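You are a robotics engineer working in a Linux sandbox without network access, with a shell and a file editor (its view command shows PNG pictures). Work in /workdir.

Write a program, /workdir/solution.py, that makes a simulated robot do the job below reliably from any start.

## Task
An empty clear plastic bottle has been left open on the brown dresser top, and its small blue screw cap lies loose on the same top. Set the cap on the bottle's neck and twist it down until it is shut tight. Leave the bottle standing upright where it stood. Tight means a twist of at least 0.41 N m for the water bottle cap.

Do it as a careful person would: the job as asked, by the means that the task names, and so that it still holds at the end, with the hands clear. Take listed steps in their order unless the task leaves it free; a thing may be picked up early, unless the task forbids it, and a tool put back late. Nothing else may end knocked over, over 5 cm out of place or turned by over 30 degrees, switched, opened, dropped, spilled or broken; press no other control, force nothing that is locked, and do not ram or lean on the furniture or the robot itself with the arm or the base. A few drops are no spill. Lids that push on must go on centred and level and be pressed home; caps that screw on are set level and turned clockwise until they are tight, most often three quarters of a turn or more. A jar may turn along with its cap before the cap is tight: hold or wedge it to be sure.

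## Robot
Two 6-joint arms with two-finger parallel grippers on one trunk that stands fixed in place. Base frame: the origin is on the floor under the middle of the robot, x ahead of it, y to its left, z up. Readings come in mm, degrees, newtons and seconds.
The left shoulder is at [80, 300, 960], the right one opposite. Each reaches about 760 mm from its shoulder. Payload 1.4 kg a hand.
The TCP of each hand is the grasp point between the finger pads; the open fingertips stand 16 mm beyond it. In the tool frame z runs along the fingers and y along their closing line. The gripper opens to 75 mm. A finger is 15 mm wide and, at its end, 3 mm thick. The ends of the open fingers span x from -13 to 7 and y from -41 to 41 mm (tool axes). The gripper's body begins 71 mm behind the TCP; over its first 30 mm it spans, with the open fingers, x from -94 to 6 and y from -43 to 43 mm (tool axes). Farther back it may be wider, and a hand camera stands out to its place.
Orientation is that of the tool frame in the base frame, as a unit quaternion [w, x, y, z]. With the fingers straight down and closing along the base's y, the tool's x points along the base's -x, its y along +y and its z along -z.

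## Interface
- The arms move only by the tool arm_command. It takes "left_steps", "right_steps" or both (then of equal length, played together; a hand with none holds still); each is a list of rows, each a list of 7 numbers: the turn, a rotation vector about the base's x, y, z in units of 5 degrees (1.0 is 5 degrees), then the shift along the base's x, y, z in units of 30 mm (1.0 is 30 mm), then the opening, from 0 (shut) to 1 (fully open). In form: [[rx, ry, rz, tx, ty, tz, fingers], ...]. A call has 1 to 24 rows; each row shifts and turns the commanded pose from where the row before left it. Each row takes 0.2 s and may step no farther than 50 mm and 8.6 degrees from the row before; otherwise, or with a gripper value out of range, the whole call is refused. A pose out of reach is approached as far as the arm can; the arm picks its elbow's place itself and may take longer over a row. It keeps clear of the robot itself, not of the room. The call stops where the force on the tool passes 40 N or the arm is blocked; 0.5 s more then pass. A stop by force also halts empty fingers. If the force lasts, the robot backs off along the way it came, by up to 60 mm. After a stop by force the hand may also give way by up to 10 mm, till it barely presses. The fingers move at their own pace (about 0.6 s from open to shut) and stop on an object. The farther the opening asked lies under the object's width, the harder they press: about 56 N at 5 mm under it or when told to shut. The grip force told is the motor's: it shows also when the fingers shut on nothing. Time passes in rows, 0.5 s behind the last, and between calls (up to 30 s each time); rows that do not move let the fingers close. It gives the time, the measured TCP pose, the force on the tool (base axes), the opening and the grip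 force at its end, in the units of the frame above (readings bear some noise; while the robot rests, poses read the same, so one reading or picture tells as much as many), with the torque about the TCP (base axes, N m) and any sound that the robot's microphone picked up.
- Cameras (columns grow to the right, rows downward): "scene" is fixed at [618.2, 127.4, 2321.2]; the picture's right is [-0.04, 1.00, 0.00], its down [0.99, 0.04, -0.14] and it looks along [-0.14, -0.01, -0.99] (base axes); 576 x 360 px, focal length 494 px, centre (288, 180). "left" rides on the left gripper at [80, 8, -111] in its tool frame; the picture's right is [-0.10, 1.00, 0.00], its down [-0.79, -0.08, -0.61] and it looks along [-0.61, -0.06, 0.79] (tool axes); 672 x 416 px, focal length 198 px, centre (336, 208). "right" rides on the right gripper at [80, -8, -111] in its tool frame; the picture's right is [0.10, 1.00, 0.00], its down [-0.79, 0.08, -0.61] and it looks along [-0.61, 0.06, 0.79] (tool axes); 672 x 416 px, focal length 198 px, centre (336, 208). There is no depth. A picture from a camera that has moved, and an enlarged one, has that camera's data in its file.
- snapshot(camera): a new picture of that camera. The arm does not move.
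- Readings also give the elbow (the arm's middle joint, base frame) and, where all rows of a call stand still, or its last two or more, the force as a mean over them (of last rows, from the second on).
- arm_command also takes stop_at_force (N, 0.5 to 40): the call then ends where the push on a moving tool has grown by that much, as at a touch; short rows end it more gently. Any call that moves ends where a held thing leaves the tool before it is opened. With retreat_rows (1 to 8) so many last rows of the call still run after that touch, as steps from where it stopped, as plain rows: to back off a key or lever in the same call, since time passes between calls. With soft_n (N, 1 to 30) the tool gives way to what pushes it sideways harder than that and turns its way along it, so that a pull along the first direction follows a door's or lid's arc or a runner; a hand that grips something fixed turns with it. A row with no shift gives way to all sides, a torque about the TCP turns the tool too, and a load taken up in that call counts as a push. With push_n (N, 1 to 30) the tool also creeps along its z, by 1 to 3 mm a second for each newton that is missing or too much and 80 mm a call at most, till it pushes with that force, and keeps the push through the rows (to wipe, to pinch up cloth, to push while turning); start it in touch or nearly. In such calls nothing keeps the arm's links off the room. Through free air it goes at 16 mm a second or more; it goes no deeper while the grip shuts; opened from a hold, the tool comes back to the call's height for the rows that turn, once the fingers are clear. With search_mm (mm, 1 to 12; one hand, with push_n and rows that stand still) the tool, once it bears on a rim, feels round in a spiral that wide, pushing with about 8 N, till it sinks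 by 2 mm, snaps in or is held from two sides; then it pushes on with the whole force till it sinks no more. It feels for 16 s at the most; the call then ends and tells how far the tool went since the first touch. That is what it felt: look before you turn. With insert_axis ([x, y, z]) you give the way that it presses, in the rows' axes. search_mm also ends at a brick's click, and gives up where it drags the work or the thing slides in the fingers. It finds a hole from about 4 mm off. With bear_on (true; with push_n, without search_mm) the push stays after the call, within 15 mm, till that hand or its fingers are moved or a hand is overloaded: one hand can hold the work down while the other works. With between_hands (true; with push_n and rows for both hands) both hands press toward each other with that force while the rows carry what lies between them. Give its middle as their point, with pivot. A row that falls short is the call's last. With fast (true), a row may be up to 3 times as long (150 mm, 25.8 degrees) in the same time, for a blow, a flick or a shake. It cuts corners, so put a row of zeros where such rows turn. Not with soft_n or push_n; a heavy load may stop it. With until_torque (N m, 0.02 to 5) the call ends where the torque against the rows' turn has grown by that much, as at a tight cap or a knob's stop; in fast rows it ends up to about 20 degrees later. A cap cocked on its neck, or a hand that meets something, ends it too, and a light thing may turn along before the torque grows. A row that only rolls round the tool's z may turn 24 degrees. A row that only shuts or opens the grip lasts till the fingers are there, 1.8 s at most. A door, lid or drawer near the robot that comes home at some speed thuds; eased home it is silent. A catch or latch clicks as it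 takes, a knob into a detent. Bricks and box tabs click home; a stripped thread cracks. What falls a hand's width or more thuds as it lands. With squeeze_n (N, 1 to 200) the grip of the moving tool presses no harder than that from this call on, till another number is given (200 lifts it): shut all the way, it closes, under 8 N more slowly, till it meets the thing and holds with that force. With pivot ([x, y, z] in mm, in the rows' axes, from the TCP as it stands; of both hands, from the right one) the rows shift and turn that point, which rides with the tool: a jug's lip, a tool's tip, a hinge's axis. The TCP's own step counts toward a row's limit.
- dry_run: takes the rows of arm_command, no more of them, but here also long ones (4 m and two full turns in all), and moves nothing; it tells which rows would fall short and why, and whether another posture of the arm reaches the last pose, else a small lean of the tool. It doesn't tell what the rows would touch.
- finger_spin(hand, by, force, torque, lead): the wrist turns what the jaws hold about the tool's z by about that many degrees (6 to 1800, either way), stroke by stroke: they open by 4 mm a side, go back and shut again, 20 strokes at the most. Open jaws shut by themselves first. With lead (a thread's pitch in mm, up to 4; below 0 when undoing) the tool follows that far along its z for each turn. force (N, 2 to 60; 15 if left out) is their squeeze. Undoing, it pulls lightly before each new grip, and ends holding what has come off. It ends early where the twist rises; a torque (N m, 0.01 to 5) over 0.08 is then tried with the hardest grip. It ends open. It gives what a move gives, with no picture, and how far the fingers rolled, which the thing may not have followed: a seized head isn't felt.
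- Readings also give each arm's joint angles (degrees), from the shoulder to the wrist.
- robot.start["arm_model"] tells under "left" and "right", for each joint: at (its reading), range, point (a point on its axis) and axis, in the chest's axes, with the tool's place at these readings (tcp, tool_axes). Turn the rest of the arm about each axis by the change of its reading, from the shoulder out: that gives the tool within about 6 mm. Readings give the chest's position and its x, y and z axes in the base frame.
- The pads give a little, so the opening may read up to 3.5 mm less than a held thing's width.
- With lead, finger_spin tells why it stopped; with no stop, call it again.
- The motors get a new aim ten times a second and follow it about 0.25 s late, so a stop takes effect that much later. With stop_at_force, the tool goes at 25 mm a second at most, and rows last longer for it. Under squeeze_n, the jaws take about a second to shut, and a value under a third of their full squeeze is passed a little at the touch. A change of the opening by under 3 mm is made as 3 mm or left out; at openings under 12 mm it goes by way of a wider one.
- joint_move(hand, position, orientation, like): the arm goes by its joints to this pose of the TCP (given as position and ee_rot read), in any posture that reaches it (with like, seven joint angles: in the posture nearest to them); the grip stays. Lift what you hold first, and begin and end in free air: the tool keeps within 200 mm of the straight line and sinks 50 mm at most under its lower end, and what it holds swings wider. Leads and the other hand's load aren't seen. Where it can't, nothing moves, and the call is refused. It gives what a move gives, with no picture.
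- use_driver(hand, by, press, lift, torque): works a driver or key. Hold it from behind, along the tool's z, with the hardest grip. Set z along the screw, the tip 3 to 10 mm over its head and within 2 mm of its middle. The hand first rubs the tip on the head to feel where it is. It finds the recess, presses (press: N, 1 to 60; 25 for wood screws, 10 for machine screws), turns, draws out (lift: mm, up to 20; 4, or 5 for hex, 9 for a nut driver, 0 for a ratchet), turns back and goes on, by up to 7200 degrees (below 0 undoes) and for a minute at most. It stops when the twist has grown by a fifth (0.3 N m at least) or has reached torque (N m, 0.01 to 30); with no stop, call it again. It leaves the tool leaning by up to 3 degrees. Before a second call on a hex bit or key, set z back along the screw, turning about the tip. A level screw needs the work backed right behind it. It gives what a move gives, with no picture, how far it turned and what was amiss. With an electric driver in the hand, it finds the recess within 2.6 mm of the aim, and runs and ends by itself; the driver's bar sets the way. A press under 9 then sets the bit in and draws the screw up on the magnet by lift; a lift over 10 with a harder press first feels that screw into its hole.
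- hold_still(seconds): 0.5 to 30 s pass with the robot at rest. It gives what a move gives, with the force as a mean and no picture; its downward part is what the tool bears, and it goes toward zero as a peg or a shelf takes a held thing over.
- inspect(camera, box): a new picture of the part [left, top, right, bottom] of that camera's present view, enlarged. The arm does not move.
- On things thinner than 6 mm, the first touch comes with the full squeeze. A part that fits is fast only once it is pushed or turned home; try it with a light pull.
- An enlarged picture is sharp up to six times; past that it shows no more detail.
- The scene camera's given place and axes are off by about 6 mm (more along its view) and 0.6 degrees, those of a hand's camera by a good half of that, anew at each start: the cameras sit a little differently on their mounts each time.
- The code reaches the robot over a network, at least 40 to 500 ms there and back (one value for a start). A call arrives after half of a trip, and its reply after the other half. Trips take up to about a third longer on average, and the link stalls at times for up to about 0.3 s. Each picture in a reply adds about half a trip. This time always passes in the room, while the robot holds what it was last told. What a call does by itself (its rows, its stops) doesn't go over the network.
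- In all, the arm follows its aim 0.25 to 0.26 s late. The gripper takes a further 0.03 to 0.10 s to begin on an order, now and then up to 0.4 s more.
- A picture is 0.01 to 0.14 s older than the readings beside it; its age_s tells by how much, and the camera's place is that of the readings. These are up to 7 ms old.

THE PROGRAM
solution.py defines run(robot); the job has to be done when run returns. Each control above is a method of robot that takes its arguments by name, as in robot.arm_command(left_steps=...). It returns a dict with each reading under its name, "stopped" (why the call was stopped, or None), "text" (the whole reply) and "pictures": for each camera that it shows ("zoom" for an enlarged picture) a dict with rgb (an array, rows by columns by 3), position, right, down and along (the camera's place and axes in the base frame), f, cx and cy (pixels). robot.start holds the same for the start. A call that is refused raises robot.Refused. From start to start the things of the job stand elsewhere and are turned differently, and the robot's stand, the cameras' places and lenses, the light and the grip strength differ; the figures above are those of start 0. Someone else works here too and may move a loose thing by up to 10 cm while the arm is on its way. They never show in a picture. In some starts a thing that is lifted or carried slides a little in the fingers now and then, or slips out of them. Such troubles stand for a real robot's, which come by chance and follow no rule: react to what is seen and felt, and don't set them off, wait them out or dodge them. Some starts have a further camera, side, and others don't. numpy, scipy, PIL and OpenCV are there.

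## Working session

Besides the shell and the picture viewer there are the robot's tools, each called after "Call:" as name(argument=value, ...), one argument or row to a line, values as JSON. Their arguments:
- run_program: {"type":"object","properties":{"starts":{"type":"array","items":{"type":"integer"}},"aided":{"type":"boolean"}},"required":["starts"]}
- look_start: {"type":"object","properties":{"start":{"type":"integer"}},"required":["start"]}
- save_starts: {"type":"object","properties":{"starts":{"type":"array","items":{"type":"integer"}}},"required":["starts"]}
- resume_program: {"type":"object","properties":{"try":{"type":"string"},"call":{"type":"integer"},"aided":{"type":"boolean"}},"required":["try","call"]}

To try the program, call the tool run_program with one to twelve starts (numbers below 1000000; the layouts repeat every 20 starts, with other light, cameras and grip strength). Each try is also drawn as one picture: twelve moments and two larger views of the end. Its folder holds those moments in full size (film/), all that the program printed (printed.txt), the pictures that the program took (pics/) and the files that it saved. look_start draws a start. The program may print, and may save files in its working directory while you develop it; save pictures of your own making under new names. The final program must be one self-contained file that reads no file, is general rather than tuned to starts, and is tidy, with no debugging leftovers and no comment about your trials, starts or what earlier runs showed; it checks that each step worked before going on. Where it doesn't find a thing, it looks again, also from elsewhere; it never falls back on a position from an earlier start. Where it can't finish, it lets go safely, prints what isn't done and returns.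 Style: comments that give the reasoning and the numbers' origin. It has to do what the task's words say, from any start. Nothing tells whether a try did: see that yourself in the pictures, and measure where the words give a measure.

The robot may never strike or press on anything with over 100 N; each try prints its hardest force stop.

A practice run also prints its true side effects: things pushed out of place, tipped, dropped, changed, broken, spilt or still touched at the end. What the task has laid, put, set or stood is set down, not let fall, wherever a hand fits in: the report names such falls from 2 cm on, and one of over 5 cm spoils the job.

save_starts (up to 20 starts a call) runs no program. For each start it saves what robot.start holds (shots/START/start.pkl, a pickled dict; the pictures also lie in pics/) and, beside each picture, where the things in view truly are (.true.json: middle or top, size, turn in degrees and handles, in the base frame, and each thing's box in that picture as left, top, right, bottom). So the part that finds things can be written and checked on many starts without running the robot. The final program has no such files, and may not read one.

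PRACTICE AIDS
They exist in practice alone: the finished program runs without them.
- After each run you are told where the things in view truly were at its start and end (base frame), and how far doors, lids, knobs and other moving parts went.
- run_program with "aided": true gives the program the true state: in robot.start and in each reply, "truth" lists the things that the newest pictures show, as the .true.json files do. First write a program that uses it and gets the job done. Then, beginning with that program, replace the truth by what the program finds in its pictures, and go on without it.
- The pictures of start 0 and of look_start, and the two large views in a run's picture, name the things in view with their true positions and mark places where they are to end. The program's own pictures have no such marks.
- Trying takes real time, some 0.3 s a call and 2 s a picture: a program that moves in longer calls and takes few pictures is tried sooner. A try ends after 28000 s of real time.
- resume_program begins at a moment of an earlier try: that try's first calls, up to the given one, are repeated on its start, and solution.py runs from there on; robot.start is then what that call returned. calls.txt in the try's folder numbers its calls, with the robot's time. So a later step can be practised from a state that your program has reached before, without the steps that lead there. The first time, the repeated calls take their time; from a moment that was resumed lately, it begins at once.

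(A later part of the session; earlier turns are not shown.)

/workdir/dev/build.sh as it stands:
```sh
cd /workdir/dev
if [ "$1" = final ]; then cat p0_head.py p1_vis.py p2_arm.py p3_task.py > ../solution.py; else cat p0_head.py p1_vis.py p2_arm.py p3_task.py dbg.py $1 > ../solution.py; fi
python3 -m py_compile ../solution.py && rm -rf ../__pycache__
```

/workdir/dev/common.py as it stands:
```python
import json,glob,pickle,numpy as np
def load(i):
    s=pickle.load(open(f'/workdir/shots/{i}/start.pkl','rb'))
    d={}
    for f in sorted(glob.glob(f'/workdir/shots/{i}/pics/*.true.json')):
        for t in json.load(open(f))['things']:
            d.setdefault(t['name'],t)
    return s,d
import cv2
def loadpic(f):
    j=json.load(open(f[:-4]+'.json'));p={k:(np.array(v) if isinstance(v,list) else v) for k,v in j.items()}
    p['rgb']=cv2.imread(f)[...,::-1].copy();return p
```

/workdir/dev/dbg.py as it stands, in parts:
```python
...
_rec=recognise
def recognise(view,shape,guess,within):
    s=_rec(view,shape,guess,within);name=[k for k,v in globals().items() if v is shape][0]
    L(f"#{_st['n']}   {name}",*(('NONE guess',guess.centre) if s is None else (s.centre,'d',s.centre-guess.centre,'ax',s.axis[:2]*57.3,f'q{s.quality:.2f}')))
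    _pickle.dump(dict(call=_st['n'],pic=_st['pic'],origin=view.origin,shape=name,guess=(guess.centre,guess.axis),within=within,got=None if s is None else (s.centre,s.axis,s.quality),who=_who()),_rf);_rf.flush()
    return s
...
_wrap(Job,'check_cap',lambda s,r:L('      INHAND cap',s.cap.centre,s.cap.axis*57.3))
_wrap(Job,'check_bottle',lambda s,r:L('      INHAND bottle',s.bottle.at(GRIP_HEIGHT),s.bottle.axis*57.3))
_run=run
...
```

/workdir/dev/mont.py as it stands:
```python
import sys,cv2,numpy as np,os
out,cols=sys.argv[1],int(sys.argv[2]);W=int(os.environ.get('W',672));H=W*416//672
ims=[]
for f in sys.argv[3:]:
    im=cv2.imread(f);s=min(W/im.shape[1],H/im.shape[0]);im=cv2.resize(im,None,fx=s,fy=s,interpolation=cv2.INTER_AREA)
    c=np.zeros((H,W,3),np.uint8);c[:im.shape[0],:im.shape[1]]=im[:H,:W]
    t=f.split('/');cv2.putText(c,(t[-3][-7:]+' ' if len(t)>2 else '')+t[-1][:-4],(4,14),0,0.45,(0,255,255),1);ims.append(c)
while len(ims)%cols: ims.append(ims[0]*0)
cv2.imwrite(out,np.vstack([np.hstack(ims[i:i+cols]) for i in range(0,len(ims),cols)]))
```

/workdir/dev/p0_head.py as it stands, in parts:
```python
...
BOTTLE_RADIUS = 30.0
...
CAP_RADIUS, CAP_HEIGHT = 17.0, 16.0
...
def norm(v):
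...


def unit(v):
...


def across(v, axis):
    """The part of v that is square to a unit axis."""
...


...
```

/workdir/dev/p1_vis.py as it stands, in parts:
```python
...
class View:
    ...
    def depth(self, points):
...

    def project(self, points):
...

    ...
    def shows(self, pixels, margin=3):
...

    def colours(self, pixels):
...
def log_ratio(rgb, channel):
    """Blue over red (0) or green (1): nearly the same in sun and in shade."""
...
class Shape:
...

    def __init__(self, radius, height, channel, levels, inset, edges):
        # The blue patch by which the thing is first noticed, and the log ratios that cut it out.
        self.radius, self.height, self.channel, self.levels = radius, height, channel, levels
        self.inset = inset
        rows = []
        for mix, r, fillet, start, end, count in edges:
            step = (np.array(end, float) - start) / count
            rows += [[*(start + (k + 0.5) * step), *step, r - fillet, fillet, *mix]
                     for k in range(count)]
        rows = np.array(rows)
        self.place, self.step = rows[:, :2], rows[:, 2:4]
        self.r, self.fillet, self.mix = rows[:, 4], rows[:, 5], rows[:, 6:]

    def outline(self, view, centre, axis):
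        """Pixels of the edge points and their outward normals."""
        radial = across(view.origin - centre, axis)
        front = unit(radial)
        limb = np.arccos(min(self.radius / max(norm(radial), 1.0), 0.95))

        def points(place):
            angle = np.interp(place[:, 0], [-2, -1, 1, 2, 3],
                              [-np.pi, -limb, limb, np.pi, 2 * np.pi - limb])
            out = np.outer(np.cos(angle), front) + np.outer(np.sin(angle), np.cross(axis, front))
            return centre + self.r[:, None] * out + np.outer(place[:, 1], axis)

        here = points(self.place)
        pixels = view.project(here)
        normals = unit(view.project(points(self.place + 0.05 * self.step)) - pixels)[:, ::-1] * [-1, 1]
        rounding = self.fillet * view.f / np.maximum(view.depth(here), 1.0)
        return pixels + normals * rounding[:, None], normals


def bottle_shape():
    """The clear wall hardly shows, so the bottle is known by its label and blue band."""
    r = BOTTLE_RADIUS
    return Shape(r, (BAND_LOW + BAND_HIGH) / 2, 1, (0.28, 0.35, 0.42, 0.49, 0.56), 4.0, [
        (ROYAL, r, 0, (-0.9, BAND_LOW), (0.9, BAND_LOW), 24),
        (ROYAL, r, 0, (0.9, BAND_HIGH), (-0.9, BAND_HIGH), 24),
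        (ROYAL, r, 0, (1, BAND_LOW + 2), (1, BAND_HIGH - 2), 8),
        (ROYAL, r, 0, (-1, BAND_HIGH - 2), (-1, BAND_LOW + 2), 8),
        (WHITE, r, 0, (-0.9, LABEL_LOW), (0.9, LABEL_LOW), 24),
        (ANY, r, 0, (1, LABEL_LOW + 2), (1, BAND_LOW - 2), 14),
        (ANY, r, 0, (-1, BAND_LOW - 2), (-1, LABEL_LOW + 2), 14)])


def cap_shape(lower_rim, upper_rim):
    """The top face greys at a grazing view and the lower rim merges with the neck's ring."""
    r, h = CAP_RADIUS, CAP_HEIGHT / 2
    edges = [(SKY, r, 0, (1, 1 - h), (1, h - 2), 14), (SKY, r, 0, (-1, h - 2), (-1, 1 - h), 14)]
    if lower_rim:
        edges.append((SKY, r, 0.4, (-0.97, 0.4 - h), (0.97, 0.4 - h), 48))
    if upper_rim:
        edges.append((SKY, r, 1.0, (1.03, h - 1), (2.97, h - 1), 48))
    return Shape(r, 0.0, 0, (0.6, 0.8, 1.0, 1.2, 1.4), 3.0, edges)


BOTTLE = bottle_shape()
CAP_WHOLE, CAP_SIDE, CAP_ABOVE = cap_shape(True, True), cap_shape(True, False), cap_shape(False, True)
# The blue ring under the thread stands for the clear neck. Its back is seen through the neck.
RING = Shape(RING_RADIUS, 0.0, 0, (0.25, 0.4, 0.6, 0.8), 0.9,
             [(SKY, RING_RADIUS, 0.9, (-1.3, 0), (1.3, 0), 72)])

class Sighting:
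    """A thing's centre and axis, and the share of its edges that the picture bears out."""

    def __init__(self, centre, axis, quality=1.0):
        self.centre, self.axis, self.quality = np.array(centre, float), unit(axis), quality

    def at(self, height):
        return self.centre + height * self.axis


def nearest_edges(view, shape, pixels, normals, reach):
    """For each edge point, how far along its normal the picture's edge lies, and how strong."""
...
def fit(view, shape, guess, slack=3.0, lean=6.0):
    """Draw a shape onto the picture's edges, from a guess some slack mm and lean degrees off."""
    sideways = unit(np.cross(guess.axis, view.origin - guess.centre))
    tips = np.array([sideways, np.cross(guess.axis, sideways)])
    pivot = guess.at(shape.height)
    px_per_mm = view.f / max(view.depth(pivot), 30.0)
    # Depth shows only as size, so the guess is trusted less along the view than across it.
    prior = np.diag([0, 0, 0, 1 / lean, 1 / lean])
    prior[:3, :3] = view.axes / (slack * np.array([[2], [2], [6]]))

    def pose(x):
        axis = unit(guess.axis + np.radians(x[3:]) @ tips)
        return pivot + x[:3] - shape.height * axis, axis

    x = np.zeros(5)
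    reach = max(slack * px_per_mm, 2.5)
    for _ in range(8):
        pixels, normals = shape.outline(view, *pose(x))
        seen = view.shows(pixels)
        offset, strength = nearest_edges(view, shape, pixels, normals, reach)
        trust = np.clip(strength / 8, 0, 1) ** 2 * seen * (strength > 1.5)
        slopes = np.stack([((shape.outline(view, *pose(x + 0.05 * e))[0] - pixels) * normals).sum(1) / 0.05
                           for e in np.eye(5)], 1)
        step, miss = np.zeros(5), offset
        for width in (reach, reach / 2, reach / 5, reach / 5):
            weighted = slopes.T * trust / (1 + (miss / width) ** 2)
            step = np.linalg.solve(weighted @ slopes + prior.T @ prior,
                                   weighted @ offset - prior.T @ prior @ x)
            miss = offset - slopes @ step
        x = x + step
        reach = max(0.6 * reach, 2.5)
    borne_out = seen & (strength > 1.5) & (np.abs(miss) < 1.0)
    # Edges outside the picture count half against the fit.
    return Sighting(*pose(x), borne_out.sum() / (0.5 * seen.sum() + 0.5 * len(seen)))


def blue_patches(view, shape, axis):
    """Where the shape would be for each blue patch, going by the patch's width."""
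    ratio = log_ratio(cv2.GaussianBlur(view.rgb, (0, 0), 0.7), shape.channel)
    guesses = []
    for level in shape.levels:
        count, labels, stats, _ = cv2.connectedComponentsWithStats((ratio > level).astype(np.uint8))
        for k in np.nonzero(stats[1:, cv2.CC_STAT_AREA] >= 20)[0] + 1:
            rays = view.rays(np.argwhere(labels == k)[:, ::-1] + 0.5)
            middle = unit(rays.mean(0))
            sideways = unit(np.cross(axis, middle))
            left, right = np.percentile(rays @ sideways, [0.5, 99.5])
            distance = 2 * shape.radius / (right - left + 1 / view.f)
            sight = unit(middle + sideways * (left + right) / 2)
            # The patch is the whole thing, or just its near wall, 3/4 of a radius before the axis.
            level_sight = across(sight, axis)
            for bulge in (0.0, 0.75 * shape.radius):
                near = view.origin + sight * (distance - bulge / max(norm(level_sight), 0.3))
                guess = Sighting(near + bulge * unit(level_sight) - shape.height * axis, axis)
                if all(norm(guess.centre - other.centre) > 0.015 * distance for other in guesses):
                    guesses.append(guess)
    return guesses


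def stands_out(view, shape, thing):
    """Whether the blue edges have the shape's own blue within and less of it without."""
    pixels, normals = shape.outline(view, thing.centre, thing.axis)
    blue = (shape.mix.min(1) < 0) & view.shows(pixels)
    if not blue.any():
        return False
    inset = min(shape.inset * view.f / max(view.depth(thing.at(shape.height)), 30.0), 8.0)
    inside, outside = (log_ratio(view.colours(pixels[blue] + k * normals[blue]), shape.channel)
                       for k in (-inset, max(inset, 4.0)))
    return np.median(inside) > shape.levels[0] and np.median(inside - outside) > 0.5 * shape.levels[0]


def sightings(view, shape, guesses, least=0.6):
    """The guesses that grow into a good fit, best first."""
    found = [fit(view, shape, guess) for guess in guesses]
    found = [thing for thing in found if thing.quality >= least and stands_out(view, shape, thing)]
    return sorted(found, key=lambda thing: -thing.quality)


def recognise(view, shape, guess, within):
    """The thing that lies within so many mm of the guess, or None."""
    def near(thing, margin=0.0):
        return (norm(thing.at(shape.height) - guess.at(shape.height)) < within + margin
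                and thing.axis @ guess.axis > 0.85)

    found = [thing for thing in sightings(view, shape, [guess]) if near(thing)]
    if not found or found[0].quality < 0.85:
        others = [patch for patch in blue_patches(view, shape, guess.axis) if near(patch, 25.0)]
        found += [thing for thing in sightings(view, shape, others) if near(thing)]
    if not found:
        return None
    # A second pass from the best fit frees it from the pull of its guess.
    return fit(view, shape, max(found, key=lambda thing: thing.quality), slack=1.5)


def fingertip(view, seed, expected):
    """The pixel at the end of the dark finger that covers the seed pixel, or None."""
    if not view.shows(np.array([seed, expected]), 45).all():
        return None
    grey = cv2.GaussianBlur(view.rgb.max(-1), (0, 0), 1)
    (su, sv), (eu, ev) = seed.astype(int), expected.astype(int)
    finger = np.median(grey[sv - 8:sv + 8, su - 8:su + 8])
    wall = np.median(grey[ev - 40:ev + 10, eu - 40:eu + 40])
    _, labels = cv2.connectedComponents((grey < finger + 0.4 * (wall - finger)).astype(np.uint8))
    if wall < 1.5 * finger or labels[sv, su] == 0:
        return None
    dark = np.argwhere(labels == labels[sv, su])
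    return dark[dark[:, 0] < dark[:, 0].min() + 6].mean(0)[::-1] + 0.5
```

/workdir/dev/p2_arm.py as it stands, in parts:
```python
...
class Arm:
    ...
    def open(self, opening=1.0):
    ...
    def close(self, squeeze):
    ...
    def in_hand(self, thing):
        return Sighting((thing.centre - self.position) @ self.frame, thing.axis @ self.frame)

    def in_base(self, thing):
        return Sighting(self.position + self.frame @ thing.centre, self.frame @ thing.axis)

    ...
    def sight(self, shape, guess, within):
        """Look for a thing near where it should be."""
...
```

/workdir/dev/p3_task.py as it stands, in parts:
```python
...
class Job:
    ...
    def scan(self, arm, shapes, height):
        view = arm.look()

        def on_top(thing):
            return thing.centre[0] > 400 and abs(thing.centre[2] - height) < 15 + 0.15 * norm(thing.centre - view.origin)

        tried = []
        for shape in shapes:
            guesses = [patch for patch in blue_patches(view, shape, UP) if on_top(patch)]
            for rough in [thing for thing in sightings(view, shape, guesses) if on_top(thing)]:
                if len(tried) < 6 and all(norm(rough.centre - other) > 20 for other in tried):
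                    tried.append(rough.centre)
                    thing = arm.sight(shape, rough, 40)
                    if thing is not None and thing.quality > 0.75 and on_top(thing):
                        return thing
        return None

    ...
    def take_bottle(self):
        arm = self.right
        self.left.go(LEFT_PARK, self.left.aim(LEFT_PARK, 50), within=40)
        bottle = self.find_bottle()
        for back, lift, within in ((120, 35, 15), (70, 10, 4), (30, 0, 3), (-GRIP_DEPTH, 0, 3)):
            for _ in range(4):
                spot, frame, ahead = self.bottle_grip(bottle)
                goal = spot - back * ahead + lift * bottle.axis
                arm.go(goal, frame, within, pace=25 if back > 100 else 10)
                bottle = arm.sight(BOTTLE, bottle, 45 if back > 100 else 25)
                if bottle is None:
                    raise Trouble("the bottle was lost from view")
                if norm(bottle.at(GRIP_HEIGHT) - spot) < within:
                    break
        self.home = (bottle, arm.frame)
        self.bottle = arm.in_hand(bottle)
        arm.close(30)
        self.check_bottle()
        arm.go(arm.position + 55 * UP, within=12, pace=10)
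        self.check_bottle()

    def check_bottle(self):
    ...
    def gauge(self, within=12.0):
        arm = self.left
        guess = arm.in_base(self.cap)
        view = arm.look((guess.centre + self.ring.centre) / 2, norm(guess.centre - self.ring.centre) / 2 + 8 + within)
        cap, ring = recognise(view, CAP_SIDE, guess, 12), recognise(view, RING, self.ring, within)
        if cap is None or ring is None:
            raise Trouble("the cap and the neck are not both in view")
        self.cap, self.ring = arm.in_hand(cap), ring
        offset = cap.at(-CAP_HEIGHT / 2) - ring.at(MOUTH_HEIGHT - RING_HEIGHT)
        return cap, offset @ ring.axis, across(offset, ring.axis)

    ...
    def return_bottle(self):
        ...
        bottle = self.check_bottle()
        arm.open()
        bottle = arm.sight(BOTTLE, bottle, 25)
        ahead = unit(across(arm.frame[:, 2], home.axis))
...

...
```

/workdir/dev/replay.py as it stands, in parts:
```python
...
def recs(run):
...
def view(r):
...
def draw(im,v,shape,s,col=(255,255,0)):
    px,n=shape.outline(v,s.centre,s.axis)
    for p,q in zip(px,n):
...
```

```bash
cd /workdir/dev; python3 - <<'E'
s=open('p1_vis.py').read()
a=s.index("def stands_out");b=s.index("def fingertip")
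s=s[:a]+'''def stands_out(view, shape, thing):
    """Whether a small, far thing has the shape's own blue within and less of it without."""
    pixels, normals = shape.outline(view, thing.centre, thing.axis)
    blue = (shape.mix.min(1) < 0) & view.shows(pixels)
    if not blue.any():
        return False
    inset = 4.0 * view.f / max(view.depth(thing.at(shape.height)), 30.0)
    inside, outside = (log_ratio(view.colours(pixels[blue] + k * normals[blue]), shape.channel)
                       for k in (-inset, inset + 2))
    return min(np.percentile(inside, 75), 2 * np.median(inside - outside)) > shape.levels[0]


def sightings(view, shape, guesses, plausible):
    """The guesses that grow into a good and plausible fit, best first."""
    found = [fit(view, shape, guess) for guess in guesses]
    found = [thing for thing in found if thing.quality >= 0.6 and plausible(thing)]
    return sorted(found, key=lambda thing: -thing.quality)


def recognise(view, shape, guess, within, allowed=lambda thing: True):
    """The thing that lies within so many mm of the guess, or None."""
    def near(thing, margin=0.0):
        return (norm(thing.at(shape.height) - guess.at(shape.height)) < within + margin
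                and thing.axis @ guess.axis > 0.85 and allowed(thing))

    found = sightings(view, shape, [guess], near)
    if not found or found[0].quality < 0.85:
        patches = [patch for patch in blue_patches(view, shape, guess.axis) if near(patch, 25.0)]
        found += sightings(view, shape, patches, near)
    if not found:
        return None
    # A second pass from the best fit frees it from the pull of its guess.
    return fit(view, shape, max(found, key=lambda thing: thing.quality), slack=1.5)


'''+s[b:]
s=s.replace("levels, inset, edges):","levels, edges):").replace("        self.inset = inset\n","").replace("0.56), 4.0, [","0.56), [").replace("1.4), 3.0, edges)","1.4), edges)").replace("0.8), 0.9,\n","0.8),\n")
s=s.replace("np.clip(strength / 8, 0, 1) ** 2","np.clip(strength / 6, 0, 1)")
open('p1_vis.py','w').write(s)
s=open('p3_task.py').read()
s=s.replace("""            for rough in [thing for thing in sightings(view, shape, guesses) if on_top(thing)]:
                if len(tried) < 6 and all(""","""            for rough in sightings(view, shape, guesses, on_top):
                if len(tried) < 6 and stands_out(view, shape, rough) and all(""")
s=s.replace("""        cap, ring = recognise(view, CAP_SIDE, guess, 12), recognise(view, RING, self.ring, within)
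""","""        cap = recognise(view, CAP_SIDE, guess, 12)
        ring = cap and recognise(view, RING, self.ring, within,
                                 lambda ring: (cap.centre - ring.centre) @ cap.axis > CAP_HEIGHT / 2 + 3)
""")
open('p3_task.py','w').write(s)
s=open('dbg.py').read()
s=s.replace("def recognise(view,shape,guess,within):\n    s=_rec(view,shape,guess,within)","def recognise(view,shape,guess,within,*a):\n    s=_rec(view,shape,guess,within,*a)")
open('dbg.py','w').write(s)
E
sh build.sh
```

```text
(no output)
```

Call:
run_program(
  starts=[17],
  aided=true,
)

```text
start 17: the program ran to its end; ended at 27 s after 27 calls; force stops 0; side effects: water bottle is still touched; picture: runs/018_start17/film.png
truly, at the start (base frame, mm): water bottle middle [669.0, -40.0, 1033.0], turned -83.0 degrees; walnut middle [575.0, -267.0, 938.0], turned 110.0 degrees; walnut middle [592.0, -297.0, 942.0], turned 42.0 degrees; walnut middle [595.0, -226.0, 939.0], turned 123.0 degrees; nut bowl middle [624.0, -260.0, 940.0], turned -180.0 degrees; water bottle cap middle [620.0, 220.0, 930.0], turned -180.0 degrees; walnut middle [631.0, -264.0, 941.0], turned 25.0 degrees; walnut middle [633.0, -226.0, 941.0], turned -21.0 degrees; walnut middle [643.0, -295.0, 939.0], turned 60.0 degrees; walnut middle [665.0, -244.0, 942.0], turned -129.0 degrees; dresser top drawer middle [663.0, 170.0, 785.0], slid to 0.0 (shut 0.0, open 300.0); pomegranate middle [660.0, -459.0, 957.0], turned -175.0 degrees; pomegranate middle [606.0, -522.0, 953.0], turned 114.0 degrees; pomegranate bowl middle [644.0, -530.0, 948.0], turned -180.0 degrees; sideboard left door middle [520.0, -248.0, 515.0], turned to 0.0 degrees (shut 0.0, open 95.0); pomegranate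 middle [630.0, -613.0, 963.0], turned -76.0 degrees
truly, at the end (base frame, mm): water bottle middle [669.0, -40.0, 1034.0], turned -83.0 degrees; nougat tin lid middle [813.0, 10.0, 1025.0], turned to -0.0 degrees (shut 0.0, open 115.0); rock sugar tin lid middle [813.0, -100.0, 1025.0], turned to -0.0 degrees (shut 0.0, open 115.0); nougat tin middle [814.0, 10.0, 972.0], turned -90.0 degrees; rock sugar tin middle [814.0, -100.0, 972.0], turned -90.0 degrees; mulberries tin lid middle [813.0, 120.0, 1025.0], turned to -0.0 degrees (shut 0.0, open 115.0); mulberries tin middle [814.0, 120.0, 972.0], turned -90.0 degrees; melon seeds tin lid middle [813.0, -210.0, 1025.0], turned to -0.0 degrees (shut 0.0, open 115.0); walnut middle [633.0, -226.0, 941.0], turned -21.0 degrees; walnut middle [665.0, -244.0, 942.0], turned -129.0 degrees; melon seeds tin middle [814.0, -210.0, 972.0], turned -90.0 degrees; walnut middle [595.0, -226.0, 939.0], turned 123.0 degrees; walnut middle [631.0, -264.0, 941.0], turned 25.0 degrees; nut bowl middle [624.0, -260.0, 940.0], turned -180.0 degrees; walnut middle [575.0, -267.0, 938.0], turned 110.0 degrees; walnut middle [643.0, -295.0, 939.0], turned 60.0 degrees
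truly, parts that move: dresser top drawer slides from 0 (shut) to 300 (open) mm: 0 at the start, 0 to 0 on the way, 0 at the end; sideboard left door turns from 0 (shut) to 95 (open) degrees: 0 at the start, 0 to 0 on the way, 0 at the end; store light switch turns from -7 (shut) to 7 (open) degrees: 7 at the start, 7 to 7 on the way, 7 at the end; rock sugar tin lid turns from 0 (shut) to 115 (open) degrees: -0 at the start, -0 to -0 on the way, -0 at the end; nougat tin lid turns from 0 (shut) to 115 (open) degrees: -0 at the start, -0 to -0 on the way, -0 at the end; melon seeds tin lid turns from 0 (shut) to 115 (open) degrees: -0 at the start, -0 to -0 on the way, -0 at the end; mulberries tin lid turns from 0 (shut) to 115 (open) degrees: -0 at the start, -0 to -0 on the way, -0 at the end
Not done: the bottle is not in the hand.
```

```bash
cd /workdir/dev; tail -8 ../runs/018_start17/log.txt; python3 replay.py 018_start17:25 018_start17:27
```

```text
#22   truth bottle:[669.0, -40.0, 1033.0] y-83 t0
#22   BOTTLE [669.5 -37.8 913.6] d [0.1 0.1 1.8] ax [ 2.4 -0.5] q0.96
#24 t24 take_bottle r cmd [42.3 17.2  0.5] [-0.1  0.3 -0. ] got [42.  16.8  3. ] [ 0.1  0.  -0.2] p [ 688.  -33. 1036.] w75.0 F [-8. -3. -1.] Mz 0.0 -0.03 
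#25   truth bottle:[669.0, -40.0, 1033.0] y-83 t0
#25   BOTTLE [669.9 -38.2 915.3] d [ 0.4 -0.4  1.7] ax [ 2.2 -0.5] q0.95
#26 t27 take_bottle r cmd [0. 0. 0.] [0. 0. 0.] got [ 0.6 -0.2 -1.2] [-0.1  0.3 -0. ] p [ 689.  -34. 1034.] w51.9 F [-5. -3.  0.] Mz 0.02 -0.05 
#27   truth bottle:[669.0, -40.0, 1034.0] y-83 t0
#27   BOTTLE NONE guess [669.9 -38.5 914.2]
018_start17:25 BOTTLE direct q0.95 [ 0.41 -0.37  1.71] True rec (array([ 0.41, -0.37,  1.71]), np.float64(0.9482758620689655))
018_start17:27 BOTTLE direct q0.48 [-0.76  0.51  1.17] True rec None
```

View /workdir/dev/m.png

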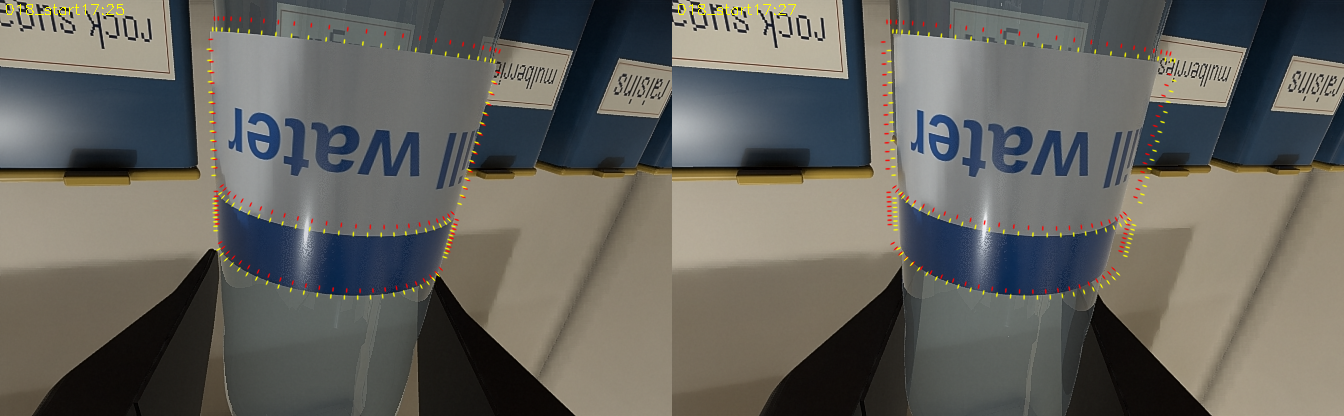

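```bash
cd /workdir/dev; cat > v6.py <<'E'
from replay import *
R={r['call']:r for r in recs('../runs/018_start17')}
a,b=view(R[25]),view(R[27])
s=Sighting(*R[25]['got'][:2])
px,n=BOTTLE.outline(b,s.centre+[0,0,.5],s.axis);o,g=nearest_edges(b,BOTTLE,px,n,14)
k=b.f/b.depth(s.at(75));print(k)
for nm,sl in(('bandlow',slice(0,24)),('bandhigh',slice(24,48)),('bandR',slice(48,56)),('bandL',slice(56,64)),('lablow',slice(64,88)),('labR',slice(88,102)),('labL',slice(102,116))): print(nm,(o[sl]/k).round(1))
E
python3 v6.py; ls ../runs/005_start17/pics | grep png;  W=672 python3 mont.py m.png 2 $(ls ../runs/005_start17/pics/*right.png | tail -2)
```

```text
3.9968521281931966
bandlow [-2.3 -0.7  1.8  1.4  1.2  0.9  0.8  0.6  0.5  0.4  0.3  0.3  0.3  0.4  0.3  0.3  0.4  0.5  0.6  0.7  0.9  1.1  1.3 -3.6]
bandhigh [-1.5 -1.2 -1.  -0.8 -0.7 -0.5 -0.4 -0.3 -0.3 -0.2 -0.1 -0.2 -0.2 -0.2 -0.3 -0.4 -0.5 -0.7 -0.8 -1.1 -1.4 -1.7 -2.  -2.4]
bandR [-1.6 -1.7 -1.7 -1.7 -1.7 -1.7 -1.6 -1.7]
bandL [-2.6 -2.6 -2.7 -2.7 -2.7 -2.7 -2.7 -2.7]
lablow [-1.2 -0.1 -2.7  0.2  0.3  0.3  0.3  0.4  0.4  0.2  0.1  0.   0.   1.4  0.3  0.4  0.3  0.3  0.3  0.2  0.2  0.   0.1  2. ]
labR [-1.7 -1.6 -1.7 -1.7 -0.9 -1.7 -1.6 -0.8 -1.6 -1.6 -1.6 -1.6 -1.6 -1.6]
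labL [-3.  -3.  -3.  -3.3 -2.8 -2.9 -2.9 -3.  -3.2 -3.  -3.  -0.9 -3.2 -3.3]
000_left.png
000_right.png
000_scene.png
000_side.png
008_right.png
011_right.png
016_zoom.png
019_zoom.png
021_zoom.png
026_right.png
028_left.png
029_scene.png
030_right.png
```

View /workdir/dev/m.png

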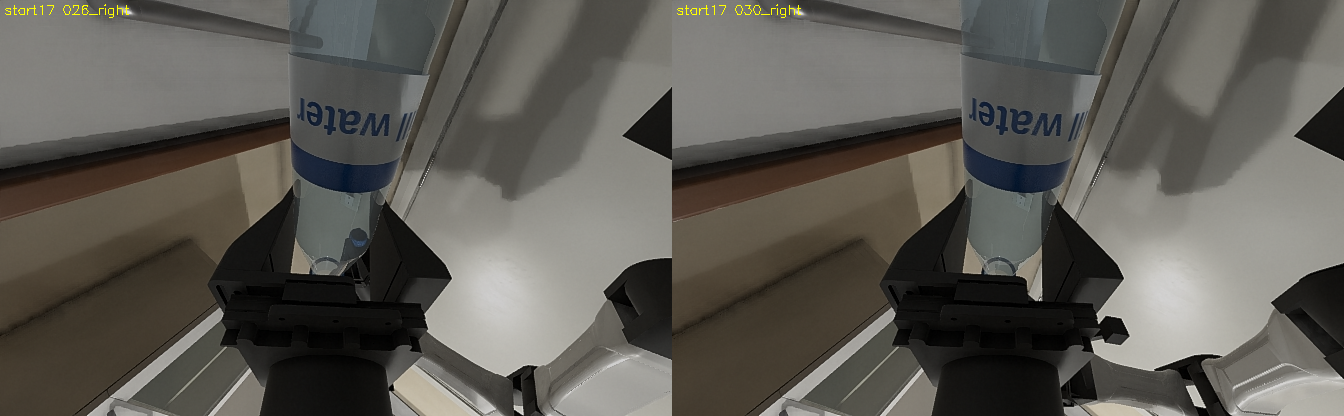

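```bash
cd /workdir/dev; python3 - <<'E'
s=open('p1_vis.py').read()
a=s.index("    def outline(self");b=s.index("def bottle_shape")
s=s[:a]+'''    def outline(self, view, thing):
        """Pixels of the edge points and their outward normals."""
        centre, axis = thing.centre, thing.axis
        flatten = np.eye(3) - np.outer(thing.squash, unit(thing.squash))
        radial = np.linalg.solve(flatten, across(view.origin - centre, axis))
        front = unit(radial)
        limb = np.arccos(min(self.radius / max(norm(radial), 1.0), 0.95))

        def points(place):
            angle = np.interp(place[:, 0], [-2, -1, 1, 2, 3],
                              [-np.pi, -limb, limb, np.pi, 2 * np.pi - limb])
            out = np.outer(np.cos(angle), front) + np.outer(np.sin(angle), np.cross(axis, front))
            return centre + self.r[:, None] * out @ flatten + np.outer(place[:, 1], axis)

        here = points(self.place)
        pixels = view.project(here)
        normals = unit(view.project(points(self.place + 0.05 * self.step)) - pixels)[:, ::-1] * [-1, 1]
        rounding = self.fillet * view.f / np.maximum(view.depth(here), 1.0)
        return pixels + normals * rounding[:, None], normals


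'''+s[b:]
s=s.replace('''    """A thing's centre and axis, and the share of its edges that the picture bears out."""

    def __init__(self, centre, axis, quality=1.0):
        self.centre, self.axis, self.quality = np.array(centre, float), unit(axis), quality
''','''    """A thing's centre and axis. squash is the direction in which a grip flattens it, times the
    share of its width that is lost; quality is the share of its edges that a picture bore out."""

    def __init__(self, centre, axis, squash=(0, 0, 0)):
        self.centre, self.axis, self.squash = np.array(centre, float), unit(axis), np.array(squash, float)
        self.quality = 1.0
''')
s=s.replace("prior = np.diag([0, 0, 0, 1 / lean, 1 / lean])","prior = np.diag([0, 0, 0, 1 / lean, 1 / lean, 1 / 2.0])")
s=s.replace('''        axis = unit(guess.axis + np.radians(x[3:]) @ tips)
        return pivot + x[:3] - shape.height * axis, axis

    x = np.zeros(5)''','''        axis = unit(guess.axis + np.radians(x[3:5]) @ tips)
        squash = unit(guess.squash) * np.clip(norm(guess.squash) + x[5] / 100, 0.001, 0.25)
        return Sighting(pivot + x[:3] - shape.height * axis, axis, squash)

    x = np.zeros(6)''')
s=s.replace("shape.outline(view, *pose(x))","shape.outline(view, pose(x))").replace("shape.outline(view, *pose(x + 0.05 * e))","shape.outline(view, pose(x + 0.05 * e))").replace("np.eye(5)","np.eye(6)").replace("step, miss = np.zeros(5)","step, miss = np.zeros(6)")
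s=s.replace('''    return Sighting(*pose(x), borne_out.sum() / (0.5 * seen.sum() + 0.5 * len(seen)))''','''    thing = pose(x)
    thing.quality = borne_out.sum() / (0.5 * seen.sum() + 0.5 * len(seen))
    return thing''')
s=s.replace("shape.outline(view, thing.centre, thing.axis)","shape.outline(view, thing)")
s=s.replace("def blue_patches(view, shape, axis):","def blue_patches(view, shape, axis, squash=(0, 0, 0)):").replace("distance = 2 * shape.radius / (right","distance = 2 * shape.radius * (1 - norm(squash)) / (right").replace("- shape.height * axis, axis)\n                if all","- shape.height * axis, axis, squash)\n                if all").replace("blue_patches(view, shape, guess.axis)","blue_patches(view, shape, guess.axis, guess.squash)")
open('p1_vis.py','w').write(s)
s=open('p2_arm.py').read()
s=s.replace("thing.axis @ self.frame)","thing.axis @ self.frame,\n                        thing.squash @ self.frame)").replace("self.frame @ thing.axis)","self.frame @ thing.axis,\n                        self.frame @ thing.squash)")
open('p2_arm.py','w').write(s)
s=open('p3_task.py').read()
s=s.replace("""        arm.close(30)
        self.check_bottle()""","""        arm.close(30)
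        self.bottle.squash = np.array([0, max(1 - (arm.width + 3.5) / (2 * BOTTLE_RADIUS), 0.01), 0])
        self.check_bottle()""")
s=s.replace("""        arm.open()
        bottle = arm.sight(BOTTLE, bottle, 25)""","""        arm.open()
        bottle = arm.sight(BOTTLE, Sighting(bottle.centre, bottle.axis), 25)""")
open('p3_task.py','w').write(s)
s=open('dbg.py').read()
s=s.replace("guess=(guess.centre,guess.axis)","guess=(guess.centre,guess.axis,guess.squash)").replace("(s.centre,s.axis,s.quality)","(s.centre,s.axis,s.squash,s.quality)").replace("s.bottle.axis*57.3)","s.bottle.axis*57.3,'sq%.3f'%norm(s.bottle.squash))")
open('dbg.py','w').write(s)
s=open('replay.py').read()
s=s.replace("shape.outline(v,s.centre,s.axis)","shape.outline(v,s)")
open('replay.py','w').write(s)
E
cat > v6.py <<'E'
from replay import *
R={r['call']:r for r in recs('../runs/018_start17')}
r=R[27];v=view(r);g=Sighting(*r['guess'],np.array([-.4,.92,0])*.075);s=recognise(v,BOTTLE,g,25);print(s.centre-g.centre,s.axis*57.3,norm(s.squash),s.quality)
E
python3 v6.py; sh build.sh
```

```text
[ 0.38 -0.47  1.36] [ 2.15 -0.35 57.26] 0.0725197773694024 0.9396551724137931
```

Call:
run_program(
  starts=[17],
  aided=true,
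)

```text
start 17: the program ran to its end; ended at 143 s after 130 calls; force stops 0; side effects: none; picture: runs/019_start17/film.png
truly, at the start (base frame, mm): water bottle middle [669.0, -40.0, 1033.0], turned -83.0 degrees; walnut middle [575.0, -267.0, 938.0], turned 110.0 degrees; walnut middle [592.0, -297.0, 942.0], turned 42.0 degrees; walnut middle [595.0, -226.0, 939.0], turned 123.0 degrees; nut bowl middle [624.0, -260.0, 940.0], turned -180.0 degrees; water bottle cap middle [620.0, 220.0, 930.0], turned -180.0 degrees; walnut middle [631.0, -264.0, 941.0], turned 25.0 degrees; walnut middle [633.0, -226.0, 941.0], turned -21.0 degrees; walnut middle [643.0, -295.0, 939.0], turned 60.0 degrees; walnut middle [665.0, -244.0, 942.0], turned -129.0 degrees; dresser top drawer middle [663.0, 170.0, 785.0], slid to 0.0 (shut 0.0, open 300.0); pomegranate middle [660.0, -459.0, 957.0], turned -175.0 degrees; pomegranate middle [606.0, -522.0, 953.0], turned 114.0 degrees; pomegranate bowl middle [644.0, -530.0, 948.0], turned -180.0 degrees; sideboard left door middle [520.0, -248.0, 515.0], turned to 0.0 degrees (shut 0.0, open 95.0); pomegranate middle [630.0, -613.0, 963.0], turned -76.0 degrees
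truly, at the end (base frame, mm): water bottle middle [673.0, -38.0, 1034.0], turned -85.0 degrees; water bottle cap middle [673.0, -38.0, 1141.0], turned -129.0 degrees; walnut middle [595.0, -226.0, 939.0], turned 123.0 degrees; walnut middle [633.0, -226.0, 941.0], turned -21.0 degrees; walnut middle [575.0, -267.0, 938.0], turned 110.0 degrees; walnut middle [665.0, -244.0, 942.0], turned -129.0 degrees; walnut middle [631.0, -264.0, 941.0], turned 25.0 degrees; nut bowl middle [624.0, -260.0, 940.0], turned -180.0 degrees; rock sugar tin lid middle [813.0, -100.0, 1025.0], turned to -0.0 degrees (shut 0.0, open 115.0); walnut middle [592.0, -297.0, 942.0], turned 42.0 degrees; walnut middle [643.0, -295.0, 939.0], turned 60.0 degrees; nougat tin lid middle [813.0, 10.0, 1025.0], turned to -0.0 degrees (shut 0.0, open 115.0); rock sugar tin middle [814.0, -100.0, 972.0], turned -90.0 degrees; melon seeds tin lid middle [813.0, -210.0, 1025.0], turned to -0.0 degrees (shut 0.0, open 115.0); nougat tin middle [814.0, 10.0, 972.0], turned -90.0 degrees; melon seeds tin middle [814.0, -210.0, 972.0], turned -90.0 degrees
truly, parts that move: dresser top drawer slides from 0 (shut) to 300 (open) mm: 0 at the start, 0 to 0 on the way, 0 at the end; sideboard left door turns from 0 (shut) to 95 (open) degrees: 0 at the start, 0 to 0 on the way, 0 at the end; store light switch turns from -7 (shut) to 7 (open) degrees: 7 at the start, 7 to 7 on the way, 7 at the end; rock sugar tin lid turns from 0 (shut) to 115 (open) degrees: -0 at the start, -0 to -0 on the way, -0 at the end; nougat tin lid turns from 0 (shut) to 115 (open) degrees: -0 at the start, -0 to -0 on the way, -0 at the end; melon seeds tin lid turns from 0 (shut) to 115 (open) degrees: -0 at the start, -0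 to -0 on the way, -0 at the end; mulberries tin lid turns from 0 (shut) to 115 (open) degrees: -0 at the start, -0 to -0 on the way, -0 at the end; raisins tin lid turns from 0 (shut) to 115 (open) degrees: -0 at the start, -0 to -0 on the way, -0 at the end
Done: the cap is tight and the bottle stands where it stood.
```

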